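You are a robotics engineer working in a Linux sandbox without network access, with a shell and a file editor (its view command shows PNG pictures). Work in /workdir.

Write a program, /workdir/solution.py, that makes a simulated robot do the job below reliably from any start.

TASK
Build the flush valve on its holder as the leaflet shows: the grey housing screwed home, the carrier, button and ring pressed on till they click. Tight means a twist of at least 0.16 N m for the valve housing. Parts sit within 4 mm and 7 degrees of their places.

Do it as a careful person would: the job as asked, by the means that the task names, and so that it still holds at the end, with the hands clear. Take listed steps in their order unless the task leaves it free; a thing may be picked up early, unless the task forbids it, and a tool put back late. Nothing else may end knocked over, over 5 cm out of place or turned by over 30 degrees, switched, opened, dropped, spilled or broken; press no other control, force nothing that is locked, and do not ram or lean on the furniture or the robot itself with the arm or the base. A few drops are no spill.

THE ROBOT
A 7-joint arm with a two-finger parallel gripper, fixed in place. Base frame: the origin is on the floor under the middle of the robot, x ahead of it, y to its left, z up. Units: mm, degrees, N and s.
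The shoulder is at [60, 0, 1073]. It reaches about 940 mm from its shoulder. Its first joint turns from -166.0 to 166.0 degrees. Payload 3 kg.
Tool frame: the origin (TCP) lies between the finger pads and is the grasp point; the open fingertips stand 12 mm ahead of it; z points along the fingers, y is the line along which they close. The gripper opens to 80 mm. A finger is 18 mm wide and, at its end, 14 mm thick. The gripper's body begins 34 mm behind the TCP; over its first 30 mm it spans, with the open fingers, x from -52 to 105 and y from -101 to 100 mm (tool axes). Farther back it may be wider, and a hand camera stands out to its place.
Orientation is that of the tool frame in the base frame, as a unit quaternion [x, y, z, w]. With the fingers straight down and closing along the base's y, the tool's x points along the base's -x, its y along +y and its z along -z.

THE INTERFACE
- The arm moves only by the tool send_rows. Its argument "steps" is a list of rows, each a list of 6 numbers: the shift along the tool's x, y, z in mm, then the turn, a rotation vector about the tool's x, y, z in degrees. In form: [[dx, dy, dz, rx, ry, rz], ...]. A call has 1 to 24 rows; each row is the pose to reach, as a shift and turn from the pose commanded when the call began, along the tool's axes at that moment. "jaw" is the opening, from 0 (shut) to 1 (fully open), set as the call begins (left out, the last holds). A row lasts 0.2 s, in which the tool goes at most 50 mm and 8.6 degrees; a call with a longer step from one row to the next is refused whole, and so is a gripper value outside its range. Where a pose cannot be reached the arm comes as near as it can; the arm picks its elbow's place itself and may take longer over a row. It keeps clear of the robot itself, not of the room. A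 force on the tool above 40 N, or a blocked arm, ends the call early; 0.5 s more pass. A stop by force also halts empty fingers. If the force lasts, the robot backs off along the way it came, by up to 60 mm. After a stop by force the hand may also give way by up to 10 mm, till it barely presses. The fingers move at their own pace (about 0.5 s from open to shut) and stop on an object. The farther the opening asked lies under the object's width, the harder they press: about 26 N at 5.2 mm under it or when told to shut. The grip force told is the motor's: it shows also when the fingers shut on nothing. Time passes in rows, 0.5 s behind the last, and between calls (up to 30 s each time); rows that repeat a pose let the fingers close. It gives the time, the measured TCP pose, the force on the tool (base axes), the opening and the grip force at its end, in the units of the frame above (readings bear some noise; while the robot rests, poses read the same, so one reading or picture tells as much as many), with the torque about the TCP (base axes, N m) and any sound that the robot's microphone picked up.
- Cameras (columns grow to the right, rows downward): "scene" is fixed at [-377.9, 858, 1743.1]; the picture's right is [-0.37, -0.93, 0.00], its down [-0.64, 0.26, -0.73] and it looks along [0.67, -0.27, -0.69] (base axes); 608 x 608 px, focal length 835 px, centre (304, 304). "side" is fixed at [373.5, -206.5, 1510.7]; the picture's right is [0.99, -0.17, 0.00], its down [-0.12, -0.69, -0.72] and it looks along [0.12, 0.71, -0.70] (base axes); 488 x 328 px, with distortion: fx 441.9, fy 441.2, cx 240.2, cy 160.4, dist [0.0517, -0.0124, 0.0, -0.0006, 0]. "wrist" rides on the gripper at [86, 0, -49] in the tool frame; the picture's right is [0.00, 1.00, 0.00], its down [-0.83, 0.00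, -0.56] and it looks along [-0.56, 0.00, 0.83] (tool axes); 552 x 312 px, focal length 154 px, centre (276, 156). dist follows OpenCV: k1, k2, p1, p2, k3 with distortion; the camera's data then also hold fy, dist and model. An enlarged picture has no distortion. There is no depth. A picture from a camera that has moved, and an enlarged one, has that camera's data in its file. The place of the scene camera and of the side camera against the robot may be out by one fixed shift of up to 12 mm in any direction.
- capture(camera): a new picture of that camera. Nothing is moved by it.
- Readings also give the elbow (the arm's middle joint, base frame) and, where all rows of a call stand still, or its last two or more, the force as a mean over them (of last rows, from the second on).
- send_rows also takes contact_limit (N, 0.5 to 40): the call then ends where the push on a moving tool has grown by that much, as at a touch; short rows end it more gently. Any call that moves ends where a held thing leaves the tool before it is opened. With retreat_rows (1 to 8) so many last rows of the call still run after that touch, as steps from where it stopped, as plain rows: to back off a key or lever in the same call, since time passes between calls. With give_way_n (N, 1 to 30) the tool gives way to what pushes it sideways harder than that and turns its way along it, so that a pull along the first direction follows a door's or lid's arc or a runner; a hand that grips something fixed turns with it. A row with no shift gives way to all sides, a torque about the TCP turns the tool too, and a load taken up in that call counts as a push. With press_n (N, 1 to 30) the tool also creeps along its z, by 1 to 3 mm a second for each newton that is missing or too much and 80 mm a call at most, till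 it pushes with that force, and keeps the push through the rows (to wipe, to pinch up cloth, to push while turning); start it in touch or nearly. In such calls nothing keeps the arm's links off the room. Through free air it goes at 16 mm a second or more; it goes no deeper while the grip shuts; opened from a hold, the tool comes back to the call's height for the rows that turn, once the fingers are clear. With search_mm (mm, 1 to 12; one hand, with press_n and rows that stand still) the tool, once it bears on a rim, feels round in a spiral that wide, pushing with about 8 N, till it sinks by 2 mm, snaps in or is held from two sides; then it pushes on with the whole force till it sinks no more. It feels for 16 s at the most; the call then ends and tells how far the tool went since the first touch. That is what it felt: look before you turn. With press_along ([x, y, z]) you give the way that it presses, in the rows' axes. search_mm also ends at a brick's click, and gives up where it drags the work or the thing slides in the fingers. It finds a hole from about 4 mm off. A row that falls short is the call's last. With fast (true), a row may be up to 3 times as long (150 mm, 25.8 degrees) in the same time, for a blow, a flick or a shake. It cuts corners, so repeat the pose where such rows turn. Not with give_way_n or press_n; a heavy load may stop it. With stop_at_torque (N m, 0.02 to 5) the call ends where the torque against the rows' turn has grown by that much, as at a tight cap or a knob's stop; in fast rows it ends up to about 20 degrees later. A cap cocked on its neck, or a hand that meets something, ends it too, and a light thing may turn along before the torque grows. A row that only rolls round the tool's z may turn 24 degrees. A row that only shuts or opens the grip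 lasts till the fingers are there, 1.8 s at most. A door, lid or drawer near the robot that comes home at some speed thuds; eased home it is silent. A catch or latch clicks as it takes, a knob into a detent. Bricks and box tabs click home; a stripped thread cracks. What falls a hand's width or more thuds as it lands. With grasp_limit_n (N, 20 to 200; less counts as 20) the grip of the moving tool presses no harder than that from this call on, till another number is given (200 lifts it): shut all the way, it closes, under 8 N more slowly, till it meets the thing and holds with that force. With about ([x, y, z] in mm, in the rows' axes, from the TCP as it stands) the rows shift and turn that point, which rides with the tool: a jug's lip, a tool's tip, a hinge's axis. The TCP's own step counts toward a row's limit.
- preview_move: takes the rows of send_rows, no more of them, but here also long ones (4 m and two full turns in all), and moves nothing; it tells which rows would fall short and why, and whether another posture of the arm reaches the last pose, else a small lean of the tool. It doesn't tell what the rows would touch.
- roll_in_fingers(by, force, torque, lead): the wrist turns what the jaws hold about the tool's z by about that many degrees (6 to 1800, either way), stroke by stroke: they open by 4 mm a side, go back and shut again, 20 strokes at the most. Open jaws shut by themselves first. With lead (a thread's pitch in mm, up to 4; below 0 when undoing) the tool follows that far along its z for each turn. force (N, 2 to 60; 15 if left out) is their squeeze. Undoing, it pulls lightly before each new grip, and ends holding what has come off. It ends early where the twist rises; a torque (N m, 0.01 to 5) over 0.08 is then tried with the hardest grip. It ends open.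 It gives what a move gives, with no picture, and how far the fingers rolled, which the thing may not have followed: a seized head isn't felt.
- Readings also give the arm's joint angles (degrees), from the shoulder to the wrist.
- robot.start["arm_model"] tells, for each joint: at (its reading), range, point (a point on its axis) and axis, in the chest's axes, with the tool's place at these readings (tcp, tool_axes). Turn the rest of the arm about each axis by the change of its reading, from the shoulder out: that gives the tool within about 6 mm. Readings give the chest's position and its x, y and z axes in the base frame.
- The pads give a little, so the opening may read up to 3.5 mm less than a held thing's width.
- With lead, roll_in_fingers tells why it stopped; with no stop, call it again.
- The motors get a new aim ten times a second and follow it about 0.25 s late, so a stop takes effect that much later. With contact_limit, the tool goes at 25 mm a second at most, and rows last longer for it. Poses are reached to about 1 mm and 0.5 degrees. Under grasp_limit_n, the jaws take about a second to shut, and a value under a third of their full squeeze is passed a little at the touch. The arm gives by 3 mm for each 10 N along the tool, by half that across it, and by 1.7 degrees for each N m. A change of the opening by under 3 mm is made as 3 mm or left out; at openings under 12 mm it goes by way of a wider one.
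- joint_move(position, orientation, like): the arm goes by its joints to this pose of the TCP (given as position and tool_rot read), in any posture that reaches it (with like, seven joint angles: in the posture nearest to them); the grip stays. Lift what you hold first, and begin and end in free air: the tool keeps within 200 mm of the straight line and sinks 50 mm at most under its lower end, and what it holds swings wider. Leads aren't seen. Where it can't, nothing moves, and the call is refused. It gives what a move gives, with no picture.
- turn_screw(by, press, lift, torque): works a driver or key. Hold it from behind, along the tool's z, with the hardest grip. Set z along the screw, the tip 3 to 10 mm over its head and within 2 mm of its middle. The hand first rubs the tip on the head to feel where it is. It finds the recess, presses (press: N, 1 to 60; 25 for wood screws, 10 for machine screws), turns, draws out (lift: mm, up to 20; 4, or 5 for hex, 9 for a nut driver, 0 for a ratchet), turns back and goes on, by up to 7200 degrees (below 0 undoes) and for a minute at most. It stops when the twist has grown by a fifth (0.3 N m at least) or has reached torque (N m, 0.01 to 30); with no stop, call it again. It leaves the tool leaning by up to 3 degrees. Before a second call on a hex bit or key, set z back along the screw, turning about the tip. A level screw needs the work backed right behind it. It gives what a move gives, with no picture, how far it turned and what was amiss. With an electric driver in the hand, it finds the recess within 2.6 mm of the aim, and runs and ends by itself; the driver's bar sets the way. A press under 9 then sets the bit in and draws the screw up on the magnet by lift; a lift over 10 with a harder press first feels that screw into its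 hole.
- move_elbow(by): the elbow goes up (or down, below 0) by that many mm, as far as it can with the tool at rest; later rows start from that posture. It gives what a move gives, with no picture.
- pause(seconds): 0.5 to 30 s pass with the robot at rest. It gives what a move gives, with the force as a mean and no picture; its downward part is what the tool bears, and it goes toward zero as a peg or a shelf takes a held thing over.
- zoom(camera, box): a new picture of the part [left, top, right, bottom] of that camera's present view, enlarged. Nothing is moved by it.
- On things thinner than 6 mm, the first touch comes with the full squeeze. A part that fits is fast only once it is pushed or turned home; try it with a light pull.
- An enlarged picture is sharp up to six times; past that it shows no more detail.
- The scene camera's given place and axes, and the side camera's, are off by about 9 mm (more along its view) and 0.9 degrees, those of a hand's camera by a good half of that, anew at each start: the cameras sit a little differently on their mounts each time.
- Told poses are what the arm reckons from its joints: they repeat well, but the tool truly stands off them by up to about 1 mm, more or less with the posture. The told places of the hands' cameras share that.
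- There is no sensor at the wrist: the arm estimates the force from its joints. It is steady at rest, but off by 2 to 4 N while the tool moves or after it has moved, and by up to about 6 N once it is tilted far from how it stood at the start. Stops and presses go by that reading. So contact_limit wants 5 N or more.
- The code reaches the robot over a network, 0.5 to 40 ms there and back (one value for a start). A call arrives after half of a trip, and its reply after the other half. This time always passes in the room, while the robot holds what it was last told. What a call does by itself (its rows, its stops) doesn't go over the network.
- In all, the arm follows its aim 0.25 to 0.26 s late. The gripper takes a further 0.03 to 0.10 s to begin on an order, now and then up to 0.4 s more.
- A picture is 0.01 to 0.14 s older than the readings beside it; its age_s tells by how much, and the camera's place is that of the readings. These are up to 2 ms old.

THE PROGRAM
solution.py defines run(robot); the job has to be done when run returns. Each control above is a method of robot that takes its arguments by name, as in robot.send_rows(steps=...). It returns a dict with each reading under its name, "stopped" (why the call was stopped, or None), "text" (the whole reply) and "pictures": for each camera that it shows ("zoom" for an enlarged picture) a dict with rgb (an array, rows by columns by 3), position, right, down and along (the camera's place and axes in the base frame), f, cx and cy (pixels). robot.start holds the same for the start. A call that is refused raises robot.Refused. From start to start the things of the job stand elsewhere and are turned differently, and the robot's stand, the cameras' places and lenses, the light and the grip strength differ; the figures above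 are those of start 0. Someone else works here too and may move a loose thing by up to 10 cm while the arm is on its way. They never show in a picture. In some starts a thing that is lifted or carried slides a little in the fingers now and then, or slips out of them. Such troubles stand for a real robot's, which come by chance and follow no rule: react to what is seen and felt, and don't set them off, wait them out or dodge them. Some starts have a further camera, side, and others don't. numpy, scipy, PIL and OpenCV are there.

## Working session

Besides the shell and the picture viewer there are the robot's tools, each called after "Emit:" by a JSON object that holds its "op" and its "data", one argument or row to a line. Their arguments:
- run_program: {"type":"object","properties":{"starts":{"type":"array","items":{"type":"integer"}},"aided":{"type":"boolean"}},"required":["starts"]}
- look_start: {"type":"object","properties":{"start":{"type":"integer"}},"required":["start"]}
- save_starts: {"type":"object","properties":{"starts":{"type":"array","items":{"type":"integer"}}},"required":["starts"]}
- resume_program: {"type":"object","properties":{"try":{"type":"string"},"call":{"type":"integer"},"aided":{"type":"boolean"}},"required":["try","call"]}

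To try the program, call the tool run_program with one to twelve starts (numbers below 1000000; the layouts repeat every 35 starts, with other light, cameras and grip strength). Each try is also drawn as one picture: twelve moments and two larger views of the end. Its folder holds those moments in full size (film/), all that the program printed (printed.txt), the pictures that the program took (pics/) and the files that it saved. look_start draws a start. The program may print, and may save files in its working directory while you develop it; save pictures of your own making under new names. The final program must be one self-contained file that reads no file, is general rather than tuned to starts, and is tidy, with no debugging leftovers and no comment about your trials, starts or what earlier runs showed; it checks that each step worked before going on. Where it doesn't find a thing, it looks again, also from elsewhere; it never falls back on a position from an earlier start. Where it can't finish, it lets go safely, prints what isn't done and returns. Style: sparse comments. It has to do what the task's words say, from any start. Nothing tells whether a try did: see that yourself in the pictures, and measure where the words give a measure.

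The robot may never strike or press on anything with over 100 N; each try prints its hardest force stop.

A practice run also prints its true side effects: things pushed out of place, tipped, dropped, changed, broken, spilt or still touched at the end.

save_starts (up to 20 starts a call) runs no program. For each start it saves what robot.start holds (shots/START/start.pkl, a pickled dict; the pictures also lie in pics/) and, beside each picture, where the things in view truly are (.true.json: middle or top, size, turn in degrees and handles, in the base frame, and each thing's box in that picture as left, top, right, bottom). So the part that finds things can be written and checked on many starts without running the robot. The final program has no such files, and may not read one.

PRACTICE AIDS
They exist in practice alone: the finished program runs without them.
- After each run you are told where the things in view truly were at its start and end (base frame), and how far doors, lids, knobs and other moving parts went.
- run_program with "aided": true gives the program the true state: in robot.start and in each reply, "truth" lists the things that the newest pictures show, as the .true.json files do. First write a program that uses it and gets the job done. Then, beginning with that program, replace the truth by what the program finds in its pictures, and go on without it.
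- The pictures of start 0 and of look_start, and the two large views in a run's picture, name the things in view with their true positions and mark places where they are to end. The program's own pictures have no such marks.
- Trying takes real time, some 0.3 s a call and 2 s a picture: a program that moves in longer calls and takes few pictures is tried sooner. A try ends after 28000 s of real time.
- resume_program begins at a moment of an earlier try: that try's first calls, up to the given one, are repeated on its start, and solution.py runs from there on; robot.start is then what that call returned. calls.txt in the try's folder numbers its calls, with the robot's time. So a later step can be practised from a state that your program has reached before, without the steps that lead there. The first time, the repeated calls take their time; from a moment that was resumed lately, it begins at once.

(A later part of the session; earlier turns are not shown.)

```bash
cd /workdir && cat src/g_job.py
```

```text
# ---------------------------------------------------------------- the job

class Step(NamedTuple):
    tip: float      # the fingertips' height over the part's foot, in the grip
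    width: float    # the part's width there
    onto: str       # the built part that it is aimed at
    entry: float    # its foot's height over the base's foot where it meets the stack
    home: float     # and where it ends
    bite: float     # how far it has to be on before it may be let go
    push: float     # N, in the grip
    face: float     # the height of the face that fingertips can press on
    spread: float   # their opening for that


STEPS = {'seal': Step(1.5, 46, 'base', 70, 24, 5, 27, 8, 15),
         'pipe': Step(120, 26, 'seal', 70, 32, 15, 20, 150, 0),
         'blue': Step(30, 47, 'pipe', 182, 36, 20, 12, 40, 31),
         'housing': Step(64, 58, 'pipe', 182, 12, 112, 4, 100, 36),
         'green': Step(15, 42, 'pipe', 182, 112, 15, 12, 26, 31),
         'carrier': Step(25.3, 10, 'pipe', 182, 166, 6, 27, 23, 18),
         'button': Step(3, 23, 'carrier', 199.6, 189, 4, 27, 17.4, 0),
         'ring': Step(3, 50, 'carrier', 206.4, 189, 5, 27, 13, 29)}
FLOATS = ('blue', 'green')
CLICKING = ('carrier', 'button', 'ring')
FINGERTIP = 12.0
GIVE = 0.3          # mm per N along the tool


def opening_for(body):
    return min(80, (STEPS[body.name].width if body.axis[2] > 0.75 else 2 * body.shape.radius) + 24)


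def lean_left(body, axes):
    """How far a low part would still lean if it were taken so and set down again."""
    x, _, z = body.axis @ axes
    tilt = (np.degrees(np.arctan2(x, -z)) + 110) % 360 - 110
    return max(tilt - 42, -20 - tilt, 0)


def standing_grips(body, outward):
    """Grips round a part whose axis is about plumb: (cost, TCP, axes, whether it can go on the stack so)."""
    step, upright = STEPS[body.name], body.axis[2] > 0
    if body.name == 'housing':
        for yaw in range(0, 360, 15):
            yield 0, body.at(76 if upright else 24), hand(yaw, 90 if upright else 60), upright
        return
    standing = body if upright else body.flipped
    tip = step.tip if upright else body.shape.height - 7
    for yaw, tilt in product(outward + np.arange(0, 360, 15), (0, 12, -12, -18, 24, -24, 33, -33, 40, 50, 60)):
        axes = swing(UP, standing.axis) @ hand(yaw, tilt)
        pad = vec(-np.clip(tilt / 5, -9, 9), 0, FINGERTIP)
        tcp = standing.at(tip + (9 - abs(pad[0])) * np.sin(np.radians(abs(tilt)))) - axes @ pad
        yield abs(tilt) / 4 * upright, tcp, axes, upright and tilt == 0
        if tilt == 40:
            yield 20, tcp - step.width / 10 * heading(yaw), axes, False


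def lying_grips(body):
    """Grips round a part that lies on its side."""
    palm, tall = [part[4:] for part in hand_boxes(80)], body.name in LYING
    shares = {0.76: 0, 0.66: 2, 0.87: 3, 0.09: 6, 0.5: 9, 0.3: 9} if tall else {0.61 if body.name == 'carrier' else 0.5: 0}
    tilts = range(-45, 46, 15) if tall else range(-36, 64, 6)
    for way, tilt, roll, share, back in product((1, -1), tilts, range(-14, 15, 7), shares, (0, 5) if tall else (0, 4, 8)):
        axes = turn(body.axis * roll) @ hand(bearing(way * body.axis), tilt)
        tcp = body.at(share * body.shape.height) - back * axes[:, 2]
        if box_gap((body.skin - tcp) @ axes, palm) > 3:
            direct = body.name == 'housing' and way == 1 and share > 0.6 and angle(body.axis, axes[:, 0]) < 9
            yield shares[share] + (abs(tilt) / 4 + 5 * (way < 0)) * tall + abs(roll) / 3 + back / 2, tcp, axes, direct


def grasps(body, outward, table):
    """Options (cost, [hover, grip], the part with the end up that is to be up, whether it can go on the stack so)."""
    options, standing = [], abs(body.axis[2]) > 0.75
    for part in (body, body.flipped) if body.name in EITHER_WAY_UP else (body,):
        if body.name in EITHER_WAY_UP and part.axis[2] < -0.75:
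            continue
        for cost, tcp, axes, direct in standing_grips(part, outward) if standing else lying_grips(part):
            lowest = tcp[2] + FINGERTIP * axes[2, 2] - np.abs(axes[2, :2]) @ (9, opening_for(part) / 2 + 14)
            if lowest > table + 0.6:
                cost += 25 * (not direct) + lean_left(part, axes) * (body.name not in LYING)
                hover = tcp - (45 if standing and body.name != 'housing' else 65) * axes[:, 2]
                options.append((cost, [(hover, axes), (tcp, axes)], part, direct))
    return options


def along_with(pose, old, new):
    """The pose that stands to the new body as this one does to the old."""
    rot = swing(old.axis, new.axis)
    return new.middle + rot @ (pose[0] - old.middle), rot @ pose[1]


def carrying(load, foot, yaw, axis=UP):
    """The hand's pose, heading about yaw, that gives the load that foot and axis."""
    axes = swing(hand(yaw) @ load.axis, axis) @ hand(yaw)
    return foot - axes @ load.foot, axes


def resting(load, spot, yaw, lean, drop):
    """The hand's pose that has the load over the spot, leaning so far toward yaw, drop above the table."""
    body = Body(load.name, spot, leaning(yaw, lean))
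    foot = spot - flat(body.middle - spot) + (spot[2] + drop - body.skin[:, 2].min()) * UP
    return carrying(load, foot, yaw, body.axis)


def releases(load):
    """Ways (cost, lean, drop) to let go of the load over the table, best first: the hand cannot lie flat on it."""
    middles, halves = (part[4:] for part in hand_boxes(80))
    ways, lying = [], LYING.get(load.name)
    for lean in (0, lying, -lying)[load.name == 'housing':] if lying else range(-120, 121, 5):
        tcp, axes = resting(load, np.zeros(3), 0, lean, 0)
        lowest = min((middles @ axes[2] - halves @ np.abs(axes[2])).min() - 5.2,
                     *[-back * axes[2, 2] - radius - 12 for back, radius in WRIST])
        drop = max(-tcp[2] - lowest, 0)
        if axes[2, 2] < 0.1 and angle(hand(0) @ load.axis, leaning(0, lean)) < 100 and not (lying and drop):
            ways.append((abs(lean) / 10 + max(abs(lean) - 25, 0) / 2 + drop / 3, lean, drop))
    return sorted(ways)


class Job:
    def __init__(self, robot):
        self.arm = Arm(robot)
        self.room, self.lookout = self.arm.room, Lookout(self.arm)
        self.done, self.cleared = [], []
        self.clicks = 0

    def build(self):
        self.lookout.explore()
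        for name in ORDER[2:]:
            self.persist(self.bring_out, name)
        for name in ORDER:
            self.persist(self.add, name)
            self.done.append(name)

    def persist(self, action, name):
        """Does something with a part; after a mishap gets clear, finds what is missing and tries again."""
        for attempt in range(9):
            try:
                if attempt:
                    self.back_off()
                load = self.arm.load
                if load is not None and (load.name != name or action != self.add or attempt % 2 == 0):
                    self.set_down()
                if self.arm.load is None and self.lookout.missing():
                    self.seek(name)
                return action(name)
            except (Mishap, self.arm.robot.Refused) as mishap:
                print(f'{LABELS[name]}: {mishap}')
        raise Mishap(f'the {LABELS[name]} could not be fitted')

    def add(self, name):
        if name not in self.room.built:
            if self.arm.load is None:
                self.fetch(name)
            self.put_on(name)
        if name == 'housing':
            self.screw()
        else:
            self.seat(name)

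    def level(self, height, over=None):
        """The point at that height over the base's foot, on the stack's axis or over a given point."""
        base = self.room.built['base'].foot
        return flat(base if over is None else over) + (base[2] + height) * UP

    def stack_top(self):
        return max(body.top[2] for body in self.room.built.values())

    # -------- taking a part

    def seek(self, name):
        """Finds what is missing: on the stack if it was lost there, else on the table."""
        lookout, where = self.lookout, self.arm.tcp
        due = name == ORDER[len(self.done)] and name in lookout.missing()
        if due and np.linalg.norm(flat(where - self.level(0))) < 60 and self.inspect(name) is None:
            lookout.locate(name, flat(self.level(0)) + self.stack_top() * UP)
        lookout.search_table(where)
        if name in lookout.missing() and (not due or self.inspect(name) is None):
            raise Mishap('it is nowhere to be seen')

    def grasps(self, name):
        if name not in self.room.loose:
            raise Mishap(f'the {LABELS[name]} is missing')
        body = self.room.loose[name]
        return grasps(body, self.lookout.toward(body.middle), self.room.table)

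    def opening(self, name):
        body = self.room.loose[name]
        return opening_for(body.flipped if name in EITHER_WAY_UP and body.axis[2] < 0 else body)

    def best_grasp(self, name, cloud):
        return self.room.choose(self.grasps(name), hand_boxes(self.opening(name)), cloud, self.arm.q)

    def bring_out(self, name):
        """While the holder is bare, moves the part if the stack would later be in the way of taking it."""
        earlier = ORDER[:ORDER.index(name)]
        stack = np.vstack([Body(other, self.level(STEPS[other].home)).skin for other in earlier])
        swollen = [stack + 12 * way for way in (UP, *map(heading, (0, 90, 180, 270)))]
        later = self.best_grasp(name, np.vstack([self.room.cloud(*ORDER), *swollen]))
        if later is None or not later[0][3] and self.best_grasp(name, self.room.cloud(name)):
            self.clear_way(name)
            self.grasp(name)
            self.set_down()

    def clear_way(self, name):
        """Moves the loose parts that leave no way to take this one."""
        room = self.room
        while self.best_grasp(name, room.cloud(name)) is None:
            free = self.best_grasp(name, room.cloud(*room.loose))
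            if free is None or len(self.cleared) > 12:
                raise Mishap('it is out of reach')
            tcp, axes = map(np.array, zip(*free[0][1]))
            q, boxes = room.chain.solve(tcp, axes, free[1])[0], hand_boxes(self.opening(name))
            other = min(set(room.loose) - {name}, key=lambda n: room.gaps(q, boxes, room.loose[n].skin).min())
            self.cleared.append(other)
            self.grasp(other)
            self.set_down()

    def fetch(self, name):
        """Takes the part, setting it down in a better place first if it cannot be taken the right way."""
        for _ in range(5):
            self.clear_way(name)
            if self.grasp(name):
                return
            self.set_down()
        raise Mishap('no good grip was found')

    def sight(self, body, reach):
        """The loose part as a close look shows it."""
        self.arm.rest()
        view, others = self.arm.close_up(body, reach), self.room.bodies(body.name)
        seen, share = slide([view], search(view, body, reach, others)[0], others)
        if share < 0.5:
            del self.room.loose[body.name]
            raise Mishap('it is not where it was')
        self.room.loose[body.name] = seen
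        return seen

    def grasp(self, name):
        """Takes the part off the table; tells whether it can go on the stack in that grip."""
        arm = self.arm
        _, (hover, grip), body, direct = arm.go(self.grasps(name), self.opening(name), without=[name])
        self.lookout.check_around()
        seen = self.sight(body, 12)
        arm.move(*along_with(hover, body, seen))
        arm.move(*along_with(grip, body, seen), step=4, contact_limit=12)
        seen = self.sight(seen, 4)
        arm.settle(*along_with(grip, body, seen))
        opening = arm.width
        arm.shut(seen)
        del self.room.loose[name]
        if not -6 < arm.width - STEPS[name].width < 3 and direct or not 3 < arm.width < opening - 5:
            arm.jaws(opening)
            raise Mishap('the fingers did not close on it rightly')
        arm.move(arm.tcp + 40 * UP, step=8)
        self.check_load()
        return direct

    def check_load(self):
        """Measures how the part sits in the fingers.

        Its distance shows poorly in one picture, so within that doubt it is taken to have slid downward."""
        arm = self.arm
        arm.rest()
        view, held, y = arm.close_up(arm.held, 10), arm.held, arm.axes[:, 1]
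        pivot = np.clip((arm.tcp - held.foot) @ held.axis, 3, (STEPS[held.name].tip + held.shape.height) / 2)
        held = held.shifted(y * ((arm.tcp - held.at(pivot)) @ y))
        ray = unit(held.middle - view.eye)
        side = np.cross(y, ray)
        slope, doubt = ray[2] * side[2] / (side[2] ** 2 + 0.03), 45 / held.shape.extent
        leans = np.arange(0, 24, 60 / held.shape.extent)
        for stray, needed in ((1.4, 0.8), (9.1, 0.6)):
            guesses = [(search(view, held.turned(turn(y * lean) @ held.axis, pivot), (9.8, stray),
                               plane=(side + slope * ray, ray)), lean) for lean in np.r_[leans, -leans[1:]]]
            seen = max(guesses, key=lambda guess: guess[0][1] - 0.004 * abs(guess[1]))[0][0]
            seen, share = fit([view], seen, shift=(3, 1, 3), lean=2, axes=arm.axes, pivot=pivot)
            if share > needed:
                shift = seen.at(pivot) - held.at(pivot)
                seen = seen.shifted(ray * np.clip(slope * (shift @ side) - shift @ ray, -doubt, doubt))
                arm.load = seen.seen_from(view.tcp, view.axes)
                return
        raise Mishap('it cannot be made out in the fingers')

    def free_spots(self):
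        """Places on the table within easy reach, clear of things, of the ways to them and of the stack's far side."""
        room, base = self.room, self.level(0)
        way = np.arange(0, 260, 20)[:, None]
        lanes = [base + way * heading(self.lookout.toward(base))]
        lanes += [body.middle - way * heading(self.lookout.toward(body.middle)) for body in room.loose.values()]
        spots = self.lookout.places(15, 60)
        space, lane, stack = (cKDTree(points[:, :2]).query(spots[:, :2])[0]
                              for points in (room.cloud(), np.vstack(lanes), lanes[0]))
        radius = np.linalg.norm((spots - room.chain.shoulder)[:, :2], axis=1)
        merit = (np.minimum(space, 120) + np.minimum(lane, 110) / 2 + np.minimum(stack, 190) / 2
                 + np.minimum(inset(self.lookout.outline, spots), 170) / 2 - np.abs(radius - 580) / 5)
        return spots[peaks(np.where(space > 55, merit, -999), spots, 60, 6)]

    def set_down(self):
        """Puts the load on a free place: the housing lying, the others as nearly upright as the grip allows."""
        arm, load = self.arm, self.arm.load
        options = [(cost + 2 * rank, [resting(load, spot, yaw, lean, drop + h) for h in (40, 0.2)], (spot, yaw, lean, drop))
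                   for (rank, spot), yaw, (cost, lean, drop)
                   in product(enumerate(self.free_spots()), range(0, 360, 20), releases(load)[:9:2])]
        spot, yaw, lean, drop = arm.go(options)[2]
        try:
            self.check_load()
        except Mishap:
            if arm.load is None:
                raise
        arm.settle(*resting(arm.load, spot, yaw, lean, drop + 8))
        self.lower(arm.tcp[2] - (8 if drop else 18), 5, step=1.0)
        body = arm.held
        arm.jaws(min(arm.width + 26, 80))
        arm.move(arm.tcp + (50 * UP if drop else -50 * arm.axes[:, 2]), step=10)
        if drop < 2 and abs(lean) in (0, LYING.get(load.name)):
            body = body.turned(leaning(yaw, lean), body.shape.height / 2)
            self.room.loose[load.name] = body.shifted((spot[2] - body.skin[:, 2].min()) * UP)
        self.lookout.search_table(spot)

    # -------- putting it on

    def lower(self, lowest, limit, step=1.5, quick_to=None):
        """Creeps down to a height, or till the push reaches the limit or there is a click; then takes the push off.

        Gives the height reached and the push there."""
        arm = self.arm
        arm.rest()
        free, clicks = arm.force[2], arm.clicks
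        if quick_to is not None and quick_to < arm.tcp[2]:
            arm.follow(line(arm.tcp, arm.axes, flat(arm.tcp) + quick_to * UP, arm.axes, 2), contact_limit=9)
        for _ in range(int(max(arm.tcp[2] - lowest, 0) / step) + 12):
            if arm.tcp[2] < lowest + step / 2 or arm.nudge(-step * UP):
                break
            if arm.force[2] - free > limit or arm.clicks > clicks:
                break
        reached, push = arm.tcp[2], arm.force[2] - free
        if push > 4:
            arm.nudge(UP * push * GIVE * (0.5 + 0.5 * abs(arm.axes[2, 2])))
        return reached, push

    def aim(self, name):
        """Where the top of a built part is, as seen from here."""
        arm, body = self.arm, self.room.built[name]
        others = self.room.bodies(name) + [arm.held] * (arm.load is not None)
        view = arm.close_up(body, 6, low=max(body.shape.height - 30, 0) * (name == 'pipe'))
        seen, share = slide([view], search(view, body, 4, others)[0], others)
        if share < 0.5:
            raise Mishap(f'the {LABELS[name]} cannot be made out on the holder')
        return seen.top

    def put_on(self, name):
        arm, step = self.arm, STEPS[name]
        over = self.room.built[step.onto].top
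        end = step.home
        if name in FLOATS:
            end = max(end, step.entry - 31 - (arm.tcp - arm.held.foot) @ arm.held.axis)
        options = [(0, [carrying(arm.load, self.level(h, over), yaw) for h in (step.entry + 40, end)], yaw)
                   for yaw in range(0, 360, 15)]
        yaw = arm.go(options, without=self.room.built)[2]
        self.check_load()
        arm.settle(*carrying(arm.load, self.level(step.entry + 40, over), yaw))
        over = (over + self.level(0)) / 2 if name == 'housing' else self.aim(step.onto)
        arm.settle(*carrying(arm.load, self.level(step.entry + 4, over), yaw))
        if name == 'housing':
            over_float = carrying(arm.load, flat(over) + (self.room.built['blue'].top[2] + 4) * UP, yaw)
            arm.move(*over_float, step=2, contact_limit=9)
            arm.settle(*over_float)
        above = arm.tcp[2] - arm.held.foot[2]
        if name in FLOATS:
            end = max(step.home, step.entry - 31 - above)
        floor = self.level(end)[2] + above
        self.clicks = arm.clicks
        reached, _ = self.lower(floor - (0 if end > step.home else 6), step.push,
                                quick_to=floor + 7 if name in ('pipe', *FLOATS) else None)
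        if reached - floor > step.entry - end - step.bite:
            raise Mishap('it does not go on')
        self.room.built[name] = Body(name, self.level(step.home, over))
        arm.jaws(min(step.width + 24, 80))
        self.withdraw()

    def withdraw(self):
        """Takes the open hand, or the held part, off the stack."""
        arm = self.arm
        if arm.load is None and arm.axes[2, 2] > -0.7:
            arm.move(arm.tcp - 70 * arm.axes[:, 2], step=10)
        else:
            lowest = arm.tcp[2] - FINGERTIP if arm.load is None else arm.held.foot[2]
            arm.move(arm.tcp + max(self.stack_top() + 33 - lowest, 0) * UP, step=8)

    def back_off(self):
        """Gets the hand clear of what it was working on."""
        arm = self.arm
        arm.rest()
        if arm.load is None and arm.width < 60 and arm.squeeze > 5:
            arm.jaws(min(arm.width + 20, 80))
        if np.linalg.norm(flat(arm.tcp - self.level(0))) < 40:
            self.withdraw()
        elif arm.tcp[2] < self.room.table + 200:
            arm.move(arm.tcp + 40 * (UP if arm.load else -arm.axes[:, 2]), step=8)

    # -------- seating it

    def inspect(self, name):
        """Looks for the part on the stack; gives how far it is over its place there, or None."""
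        arm, room, step = self.arm, self.room, STEPS[name]
        over = room.built[step.onto].top if step.home > 100 else self.level(0)
        home = Body(name, self.level(step.home, over))
        others = room.bodies(name)
        tcp = flat(over) + (max(self.stack_top(), home.top[2]) + 45) * UP
        if np.linalg.norm(arm.tcp - tcp) > 12 or arm.axes[2, 2] > -0.98:
            arm.go([(0, [(tcp, hand(yaw))]) for yaw in range(0, 360, 15)], 80)
        arm.rest()
        room.built.pop(name, None)
        for rise, lean in ((0, 0), (step.entry - step.home, 0), (step.entry - step.home, 12)):
            view = arm.close_up(home, 6, high=home.shape.height + rise + 6)
            guesses = [search(view, home.shifted(h * UP).turned(leaning(yaw, lean), 4), 2.5, others)
                       for h in np.arange(0, rise + 1, 3) for yaw in range(0, 360, 45 if lean else 360)]
            seen = max(guesses, key=lambda pair: pair[1])[0]
            seen, share = fit([view], seen, others, shift=(1, 1, 3), lean=1 + lean / 2)
            if share > 0.55:
                room.built[name] = Body(name, self.level(step.home, over if lean else seen.top))
                return seen.foot[2] - home.foot[2]
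        return None

    def seat(self, name):
        """Sees that the part is down in its place, pressing it there if it is a push fit or has stuck."""
        arm, step = self.arm, STEPS[name]
        for attempt in range(3):
            high = self.inspect(name)
            if high is None:
                raise Mishap('it is not on the holder')
            if high < 3 and name != 'seal' and (name not in CLICKING or arm.clicks > self.clicks):
                return
            high = self.press(name, high, 29 + 2 * attempt)
            if high < 2.5 and (name not in CLICKING or arm.clicks > self.clicks or attempt == 2):
                return
        raise Mishap('it does not go home')

    def press(self, name, high, force):
        """Presses the part down with the fingertips; gives how far over its place it then is."""
        arm, step = self.arm, STEPS[name]
        home = self.room.built[name].at(step.face) + FINGERTIP * UP
        lowest = max(home[2] - 4, self.stack_top() - 31)
        if abs(arm.width - step.spread) > 1:
            arm.jaws(step.spread)
        arm.settle(flat(home) + arm.tcp[2] * UP, hand(bearing(arm.axes[:, 0])))
        reached, _ = self.lower(lowest, force, quick_to=max(home[2] + high + 5, lowest))
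        self.withdraw()
        return reached - home[2]

    def screw(self):
        """Turns the housing home, stroke by stroke, from the side."""
        arm, room = self.arm, self.room
        centre = self.level(STEPS['housing'].home + 78)

        def pose(yaw, back=3.0, sink=0.0):
            return centre - back * heading(yaw) - sink * UP, hand(yaw, 90)

        def stroke(to, pace, back, sink, **options):
            now = to + (bearing(arm.axes[:, 2]) - to + 180) % 360 - 180
            shares = np.linspace(0, 1, int(abs(to - now) / pace) + 2)[1:]
            arm.follow([pose(now + (to - now) * k, back, sink * k) for k in shares], **options)
            return abs((bearing(arm.axes[:, 2]) - now + 180) % 360 - 180)

        options = [((70 - span) / 4, [pose(yaw, 70)] + [pose(yaw - k * span / 2) for k in range(3)], (yaw, yaw - span))
                   for yaw in range(0, 360, 10) for span in (70, 50, 30)]
        first, last = arm.go(options, 80, without=room.built)[2]
        arm.move(*pose(first), step=8, contact_limit=12)
        heights, firm = [self.housing_height()], 0
        for _ in range(int(1500 / (first - last))):
            arm.settle(*pose(first))
            arm.jaws(0, grasp_limit_n=22)
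            arm.rest()
            if abs(arm.width - STEPS['housing'].width) > 5:
                del room.built['housing']
                break
            turned = stroke(last, 4, 3, 1, stop_at_torque=0.6)
            firm = firm + 1 if arm.stopped and (turned < 30 or not firm) else 0
            arm.jaws(80, grasp_limit_n=200)
            stroke(first, 5, 9, 0)
            heights.append(self.housing_height())
            strokes = int(250 / (first - last)) + 1
            still = len(heights) > strokes and heights[-strokes - 1] < heights[-1] + 0.4
            if heights[-1] < 2.2 and (firm >= 2 or still):
                self.withdraw()
                return
            if firm >= 4:
                break
        arm.jaws(80, grasp_limit_n=200)
        raise Mishap('it does not screw home')

    def housing_height(self):
        """How far the housing stands over its place, seen from the side; endless if it is not seen near it."""
        home, others = Body('housing', self.level(STEPS['housing'].home)), self.room.bodies('housing')
        self.arm.rest()
        view = self.arm.close_up(home, 6, low=50, high=116)
        seen = max((search(view, home.shifted(h * UP), 1.5, others) for h in range(0, 14)), key=lambda pair: pair[1])[0]
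        seen, share = fit([view], seen, others, shift=(0.3, 0.3, 3))
        return seen.foot[2] - home.foot[2] if share > 0.5 else np.inf

    def leave(self):
        """Puts down what is held and takes the hand well clear."""
        try:
            self.back_off()
            if self.arm.load is not None:
                self.set_down()
            tcp = self.lookout.out_at(self.lookout.toward(self.arm.tcp), 430) + 380 * UP
            self.arm.go([(0, [(tcp, hand(yaw))]) for yaw in range(0, 360, 30)], 80)
        except (Mishap, self.arm.robot.Refused) as mishap:
            print(f'while leaving: {mishap}')


def run(robot):
    job = Job(robot)
    try:
        job.build()
    except (Mishap, robot.Refused) as trouble:
        print(f'{trouble}. Not done: ' + ', '.join(LABELS[name] for name in ORDER if name not in job.done))
    else:
        print('The flush valve is built.')
    job.leave()
```

```bash
cd /workdir && cat src/b_vision.py src/c_parts.py
```

```text
# ---------------------------------------------------------------- shapes

def hoops(pairs, spacing):
    """Points round the z axis on circles given as (radius, height)."""
    points = []
    for radius, height in pairs:
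        phi = np.linspace(0, 2 * np.pi, max(4, int(2 * np.pi * radius / spacing)), endpoint=False)
        points.append(np.column_stack([radius * np.cos(phi), radius * np.sin(phi), np.full(len(phi), height)]))
    return np.vstack(points)


class Shape:
    """A turned part: its section in (radius, height), the rims and walls that show as edges, its paint,
    and the further rims that show from the side or from below."""

    def __init__(self, section, rims, walls, colour, paint, under=()):
        section = np.array(section, float)
        self.radius, self.height = section.max(axis=0)
        self.extent = np.hypot(self.radius, self.height / 2)
        self.rims, self.walls, self.colour, self.under = rims, walls, colour, under
        self.paint = hoops(paint, 12)
        sides = zip(section, np.roll(section, -1, 0))
        self.skin = hoops(np.vstack([np.linspace(a, b, int(np.linalg.norm(b - a) / 12) + 1, endpoint=False)
                                     for a, b in sides]), 10)
        grid = np.zeros((int(self.height * 10) + 20, int(self.radius * 10) + 20), np.uint8)
        cv2.fillPoly(grid, [np.round(section * 10 + (0, 10)).astype(np.int32)], 1)
        self.solid = cv2.erode(grid, np.ones((5, 5), np.uint8)) > 0


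class Body:
    """A shape with the place of its foot and the direction of its axis."""

    def __init__(self, name, foot, axis=UP):
        self.name, self.shape = name, SHAPES[name]
        self.foot, self.axis = np.array(foot, float), unit(np.array(axis, float))

    def at(self, height):
        return self.foot + height * self.axis

    @property
    def middle(self):
        return self.at(self.shape.height / 2)

    @property
    def top(self):
        return self.at(self.shape.height)

    @property
    def skin(self):
        return self.placed(self.shape.skin)

    @property
    def flipped(self):
        return Body(self.name, self.top, -self.axis)

    def placed(self, points):
        return self.foot + points @ np.array([*across(self.axis), self.axis])

    def shifted(self, by):
        return Body(self.name, self.foot + by, self.axis)

    def turned(self, axis, pivot):
        """The body with that axis, turned about its point at the height pivot."""
        return Body(self.name, self.at(pivot) - pivot * axis, axis)

    def moved(self, origin, axes):
        return Body(self.name, origin + axes @ self.foot, axes @ self.axis)

    def seen_from(self, origin, axes):
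        return Body(self.name, axes.T @ (self.foot - origin), axes.T @ self.axis)

    def circle(self, radius, height, n):
        a, b = across(self.axis)
        phi = np.linspace(0, 2 * np.pi, n, endpoint=False)[:, None]
        out = np.cos(phi) * a + np.sin(phi) * b
        return self.at(height) + radius * out, np.cross(self.axis, out)

    def edges(self, eye):
        """Points on the rims and on the walls' outlines, with the edges' directions."""
        points, ways = [], []
        for radius, height in [*self.shape.rims, *(self.shape.under if (eye - self.top) @ self.axis < 0 else ())]:
            p, w = self.circle(radius, height, int(np.clip(4 * radius, 24, 72)))
            points.append(p)
            ways.append(w)
        d = eye - self.foot
        d -= (d @ self.axis) * self.axis
        for radius, low, high in self.shape.walls:
            c = radius / max(np.linalg.norm(d), 1e-6)
            if c < 0.8:
                heights = np.linspace(low, high, int(np.clip((high - low) / 2, 3, 24)))[:, None]
                for side in (-1, 1):
                    out = c * unit(d) + side * np.sqrt(1 - c * c) * np.cross(self.axis, unit(d))
                    points.append(self.foot + heights * self.axis + radius * out)
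                    ways.append(np.tile(self.axis, (len(heights), 1)))
        return np.vstack(points), np.vstack(ways)

    def contains(self, points):
        d = points - self.foot
        height = d @ self.axis
        radius = np.sqrt(np.maximum((d * d).sum(-1) - height ** 2, 0))
        rows, cols = self.shape.solid.shape
        return self.shape.solid[np.clip(height * 10 + 10.5, 0, rows - 1).astype(int),
                                np.clip(radius * 10 + 0.5, 0, cols - 1).astype(int)]

    def hides(self, points, eye):
        rays = unit(eye - points)
        span = self.shape.extent
        ahead = ((self.middle - points) * rays).sum(1)
        near = np.linalg.norm(points + ahead[:, None] * rays - self.middle, axis=1) < span
        hidden = np.zeros(len(points), bool)
        if near.any():
            t = np.maximum(ahead[near, None] + np.arange(-span, span, 0.7), 0.3)
            hidden[near] = self.contains(points[near, None] + t[..., None] * rays[near, None]).any(1)
        return hidden


# ---------------------------------------------------------------- pictures

EYE = vec(86, 0, -49)
EYE_AXES = np.column_stack([vec(0, 1, 0), unit(vec(-0.8268, 0, -0.5625)), unit(vec(-0.5625, 0, 0.8268))])


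def lookup(image, uv):
    shape = uv.shape[:-1]
    uv = uv.reshape(-1, 2).astype(np.float32)
    uv = np.vstack([uv, np.zeros((-len(uv) % 512, 2), np.float32)]).reshape(-1, 512, 2)
    out = cv2.remap(image, uv, None, cv2.INTER_LINEAR, borderMode=cv2.BORDER_REPLICATE)
    return out.reshape(-1, *image.shape[2:])[:int(np.prod(shape))].reshape(*shape, *image.shape[2:])


def edge_tensor(image):
    gx, gy = (cv2.Sobel(image, -1, i, 1 - i) / 8 for i in (1, 0))
    return np.dstack([(gx * gx).sum(2), (gx * gy).sum(2), (gy * gy).sum(2)])


class View:
    """A picture of the wrist camera. mount holds the camera's shift and turn on the hand, shared by all views."""

    def __init__(self, picture, tcp, axes, width, mount):
        self.rgb = picture['rgb']
        self.f, self.centre = picture['f'], vec(picture['cx'], picture['cy']) - 0.5
        self.tcp, self.axes, self.width, self.mount = tcp, axes, width, mount
        self.size = vec(self.rgb.shape[1], self.rgb.shape[0])
        self.log = cv2.GaussianBlur(np.log(self.rgb.astype(np.float32) + 12), (0, 0), 0.8)

    @property
    def eye(self):
        return self.tcp + self.axes @ (EYE + self.mount[:3])

    def coarse(self, by):
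        """The same view, smaller by that factor."""
        rgb = cv2.resize(self.rgb, None, fx=1 / by, fy=1 / by, interpolation=cv2.INTER_AREA)
        cx, cy = (self.centre + 0.5) / by
        return View({'rgb': rgb, 'f': self.f / by, 'cx': cx, 'cy': cy}, self.tcp, self.axes, self.width, self.mount)

    def project(self, points, mount=None):
        mount = self.mount if mount is None else mount
        d = ((points - self.tcp) @ self.axes - EYE - mount[:3]) @ (EYE_AXES @ turn(mount[3:]))
        return self.centre + self.f * d[..., :2] / np.maximum(d[..., 2:], 1.0)

    def on_plane(self, uv, height):
        d = np.concatenate([(uv - self.centre) / self.f, np.ones_like(uv[..., :1])], -1)
        d = d @ (self.axes @ EYE_AXES @ turn(self.mount[3:])).T
        return self.eye + d * (height - self.eye[2]) / np.minimum(d[..., 2:], -1e-3)

    def behind_hand(self, points):
        eye = EYE + self.mount[:3]
        rays = (points - self.tcp) @ self.axes - eye
        rays = np.where(np.abs(rays) < 1e-6, 1e-6, rays)
        gap = self.width / 2
        boxes = [((-25, -105, -100), (25, 105, -33))]
        for s in (-1, 1):
            boxes += [((-10.5, s * (gap - 0.5), -10), (10.5, s * (gap + 16), 13.5)),
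                      ((-12, s * (gap + 3), -36), (12, s * (gap + 28), -7))]
        hidden = np.zeros(rays.shape[:-1], bool)
        for corners in boxes:
            a, b = (vec(*corners[0]) - eye) / rays, (vec(*corners[1]) - eye) / rays
            enter, leave = np.minimum(a, b).max(-1), np.maximum(a, b).min(-1)
            hidden |= (enter < leave) & (leave > 0) & (enter < 1.0)
        return hidden

    def shows(self, points, bodies=()):
        uv = self.project(points)
        shown = ((uv > 3) & (uv < self.size - 4)).all(-1) & ~self.behind_hand(points)
        for body in bodies:
            shown &= ~body.hides(points, self.eye)
        return shown

    def outline(self, body, others=()):
        """The body's visible edge points, their pixels, normals in the picture and pixels per mm."""
        points, ways = body.edges(self.eye)
        shown = self.shows(points, [body, *others])
        points, ways = points[shown], ways[shown]
        uv = self.project(points)
        along = unit(self.project(points + 0.1 * ways) - uv + 1e-9)
        depth = (points - self.eye) @ self.axes @ EYE_AXES[:, 2]
        return points, uv, along[:, ::-1] * (1, -1), self.f / np.maximum(depth, 1.0)

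    def edge_offsets(self, uv, normals, reach):
        """Distance along each normal to the likeliest edge within reach (pixels), and its strength."""
        steps = np.arange(-np.ceil(reach) - 1, np.ceil(reach) + 1.1, 0.5)
        along = normals[:, ::-1] * (1, -1)
        line = uv[:, None] + steps[None, :, None] * normals[:, None]
        colour = sum(lookup(self.log, line + k * along[:, None]) for k in (-1.5, 0, 1.5)) / 3
        slope = np.linalg.norm(colour[:, 2:] - colour[:, :-2], axis=-1)
        before, here, after, steps = slope[:, :-2], slope[:, 1:-1], slope[:, 2:], steps[2:-2]
        merit = np.where((here >= before) & (here > after), np.sqrt(here), 0) * np.exp(-(steps / reach) ** 2)
        k = (np.arange(len(uv)), merit.argmax(1))
        shift = 0.25 * (after[k] - before[k]) / np.maximum(2 * here[k] - before[k] - after[k], 1e-6)
        return steps[k[1]] + np.clip(shift, -0.25, 0.25), np.where(merit[k] > 0, here[k], 0)

    def edge_merit(self, uv, normals):
        if not hasattr(self, 'tensor'):
            self.tensor = cv2.GaussianBlur(edge_tensor(self.log), (0, 0), 1.2)
        j = lookup(self.tensor, uv)
        nx, ny = normals[..., 0], normals[..., 1]
        square = j[..., 0] * nx * nx + 2 * j[..., 1] * nx * ny + j[..., 2] * ny * ny
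        total = j[..., 0] + j[..., 2]
        return (2 * square - total) / (total + 6e-4)


def merits(view, body, shifts, others=()):
    """How well the body's outline meets edges at each of the shifts."""
    points, uv, normals, scale = view.outline(body, others)
    if len(points) < 12:
        return np.zeros(len(shifts))
    pick = np.linspace(0, len(points) - 1, min(len(points), 160)).astype(int)
    return view.edge_merit(view.project(points[pick] + shifts[:, None]), normals[pick]).mean(1)


def lattice(reach, step, plane=((1, 0, 0), (0, 1, 0))):
    """Shifts in a plane, by one reach or one for each way."""
    u, v = (np.arange(-r, r + 0.01, step) for r in np.broadcast_to(reach, 2))
    return (u[:, None, None] * plane[0] + v[None, :, None] * plane[1]).reshape(-1, 3)


def search(view, body, reach, others=(), step=0.7, **options):
    """Slides the body to where its outline meets most edges; gives the body and that merit."""
    shifts = lattice(reach, step, **options)
    merit = merits(view, body, shifts, others)
    return body.shifted(shifts[merit.argmax()] * merit.any()), float(merit.max())


def adjust(sights, place, spread, mount_spread=None, reaches=(2.0, 1.3, 0.8, 0.6)):
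    """Least squares on edges. place(x) gives the bodies; sights are (view, index of body, bodies that hide it).

    Gives x and the share of outline points that lie on an edge."""
    spread = np.array(list(spread) + list(() if mount_spread is None else mount_spread), float)
    n = len(spread) - (0 if mount_spread is None else 6)
    mount = sights[0][0].mount
    x = np.zeros(len(spread))
    x[n:] = mount[:len(spread) - n]
    share = 0.0
    for reach in reaches:
        bodies, data = place(x[:n]), []
        for view, index, others in sights:
            points, uv, normals, scale = view.outline(bodies[index], others)
            if len(points):
                offset, strength = view.edge_offsets(uv, normals, max(1.5, reach * np.median(scale)))
                weight = strength / (strength + 0.04)
                data.append((view, index, points, uv + offset[:, None] * normals, normals, scale, weight))
        if not data:
            return x[:n], 0.0

        def misses(y):
            now, out = place(y[:n]), []
            for view, index, points, found, normals, scale, _ in data:
                old, new = bodies[index], now[index]
                d = points - old.foot
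                w = np.cross(old.axis, new.axis)
                uv = view.project(new.foot + d + np.cross(w, d), y[n:] if len(y) > n else None)
                out.append(((uv - found) * normals).sum(1) / scale)
            return np.concatenate(out)

        weight = np.concatenate([d[6] for d in data])
        grain = np.maximum(0.25, 0.7 / np.concatenate([d[5] for d in data]))
        for _ in range(4):
            miss = misses(x)
            slopes = np.column_stack([(misses(x + 0.01 * e) - miss) / 0.01 for e in np.eye(len(x))])
            w = weight / (1 + (miss / np.maximum(grain, reach / 3)) ** 2) / (2 * grain) ** 2
            x = x - np.linalg.solve(slopes.T @ (w[:, None] * slopes) + np.diag(spread ** -2),
                                    slopes.T @ (w * miss) + x / spread ** 2)
        mount[:len(x) - n] = x[n:]
        share = float(np.mean((np.abs(misses(x)) < 2 * grain) & (weight > 0.33)))
    return x[:n], share


def fit(views, body, others=(), shift=(20, 20, 0.01), lean=0.001, axes=np.eye(3), pivot=0.0, **options):
    """Refines one body; shift (mm along axes) and lean (degrees, about the height pivot) say how free it is."""
    a, b = across(body.axis)

    def place(x):
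        return [body.turned(turn(x[3] * a + x[4] * b) @ body.axis, pivot).shifted(axes @ x[:3])]

    x, share = adjust([(view, 0, others) for view in views], place, [*shift, lean, lean], **options)
    return place(x)[0], share



SHAPES = {
    'base': Shape([(0, 0), (36, 0), (36, 8), (26, 8), (26, 22.5), (24.5, 24), (16, 24), (16, 13), (4.2, 13), (4.2, 64),
                   (1.8, 70), (0, 70)],
                  [(36, 8), (16, 24), (24.5, 24), (1.8, 70)], [(4.2, 20, 63)], 'white', [(31, 8), (21, 24)]),
    'seal': Shape([(4.5, 1.5), (6, 0), (23, 0), (23, 8), (6, 8), (4.5, 6.5)],
                  [(22.9, 0.4), (22.9, 7.6), (4.5, 6.5)], [], 'red', [(10, 8), (19, 8)], [(4.5, 1.5)]),
    'pipe': Shape([(0, 0), (21, 0), (21, 4), (13, 4), (13, 148), (12, 150), (10.8, 150), (10.8, 30), (0, 30)],
                  [(20.9, 3.6), (10.8, 150)], [(13, 10, 145)], 'white',
                  [(16, 4), (19, 4), (11.5, 150)] + [(9, h) for h in range(20, 140, 20)],
                  [(21, 0.2), (13, 149)]),
    'blue': Shape([(13.6, 2), (15.6, 0), (23.5, 0), (23.5, 40), (15.6, 40), (13.6, 38)],
                  [(23.5, 0.5), (23.4, 39.5), (13.6, 38)], [(23.5, 2, 38)], 'blue', [(20, 3), (20, 20), (19, 39)],
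                  [(13.6, 2)]),
    'housing': Shape([(26, 0), (29, 0), (29, 100), (14, 100), (14, 95), (26, 95)],
                     [(29, 0), (29, 100)], [(29, 2, 98)], 'grey', [(27, 8), (26, 62), (26, 78), (26, 94)]),
    'green': Shape([(13.6, 2), (15.6, 0), (21, 0), (21, 26), (15.6, 26), (13.6, 24)],
                   [(21, 0.5), (20.9, 25.5), (13.6, 24)], [(21, 2, 24)], 'green', [(18, 3), (18, 14), (18, 25)],
                   [(13.6, 2)]),
    'carrier': Shape([(13.2, 2), (15, 0), (17, 0), (17, 18), (26, 18), (26, 23), (5, 23), (5, 32), (3.5, 33.6), (0, 33.6),
                      (0, 18), (13.2, 18)],
                     [(26, 18.6), (26, 22.8), (3.5, 33.6)], [], 'dark', [(12, 23), (23, 22)], [(17, 0.2), (13.2, 2)]),
    'button': Shape([(5.2, 1.6), (6.8, 0), (11.5, 0), (11.5, 15), (10, 16.6), (4, 17.4), (0, 17.4), (0, 11), (5.2, 11)],
                    [(4, 17.4), (10, 16.6), (11.5, 10), (11.4, 0.1)], [(11.5, 1, 14.5)], 'green', [(1, 17.2), (2.5, 17.2)],
                    [(6.8, 0), (5.2, 1.6)]),
    'ring': Shape([(12, 2), (14, 0), (25, 0), (25, 13), (12.8, 13), (12, 12.2)],
                  [(17.9, 13.1), (20.4, 13.1), (12.8, 13), (24.6, 12.9)], [], 'blue', [(18.9, 13), (19.4, 13)],
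                  [(24.6, 0.1), (14, 0), (12, 2)]),
}

LABELS = {'base': 'valve base', 'seal': 'seal', 'pipe': 'overflow pipe', 'blue': 'large float', 'housing': 'housing',
          'green': 'small float', 'carrier': 'carrier', 'button': 'button', 'ring': 'ring'}
EITHER_WAY_UP = ('seal', 'blue', 'green')
CHROME = ('button', 'ring')
LYING = {'pipe': 93, 'housing': 90}
```

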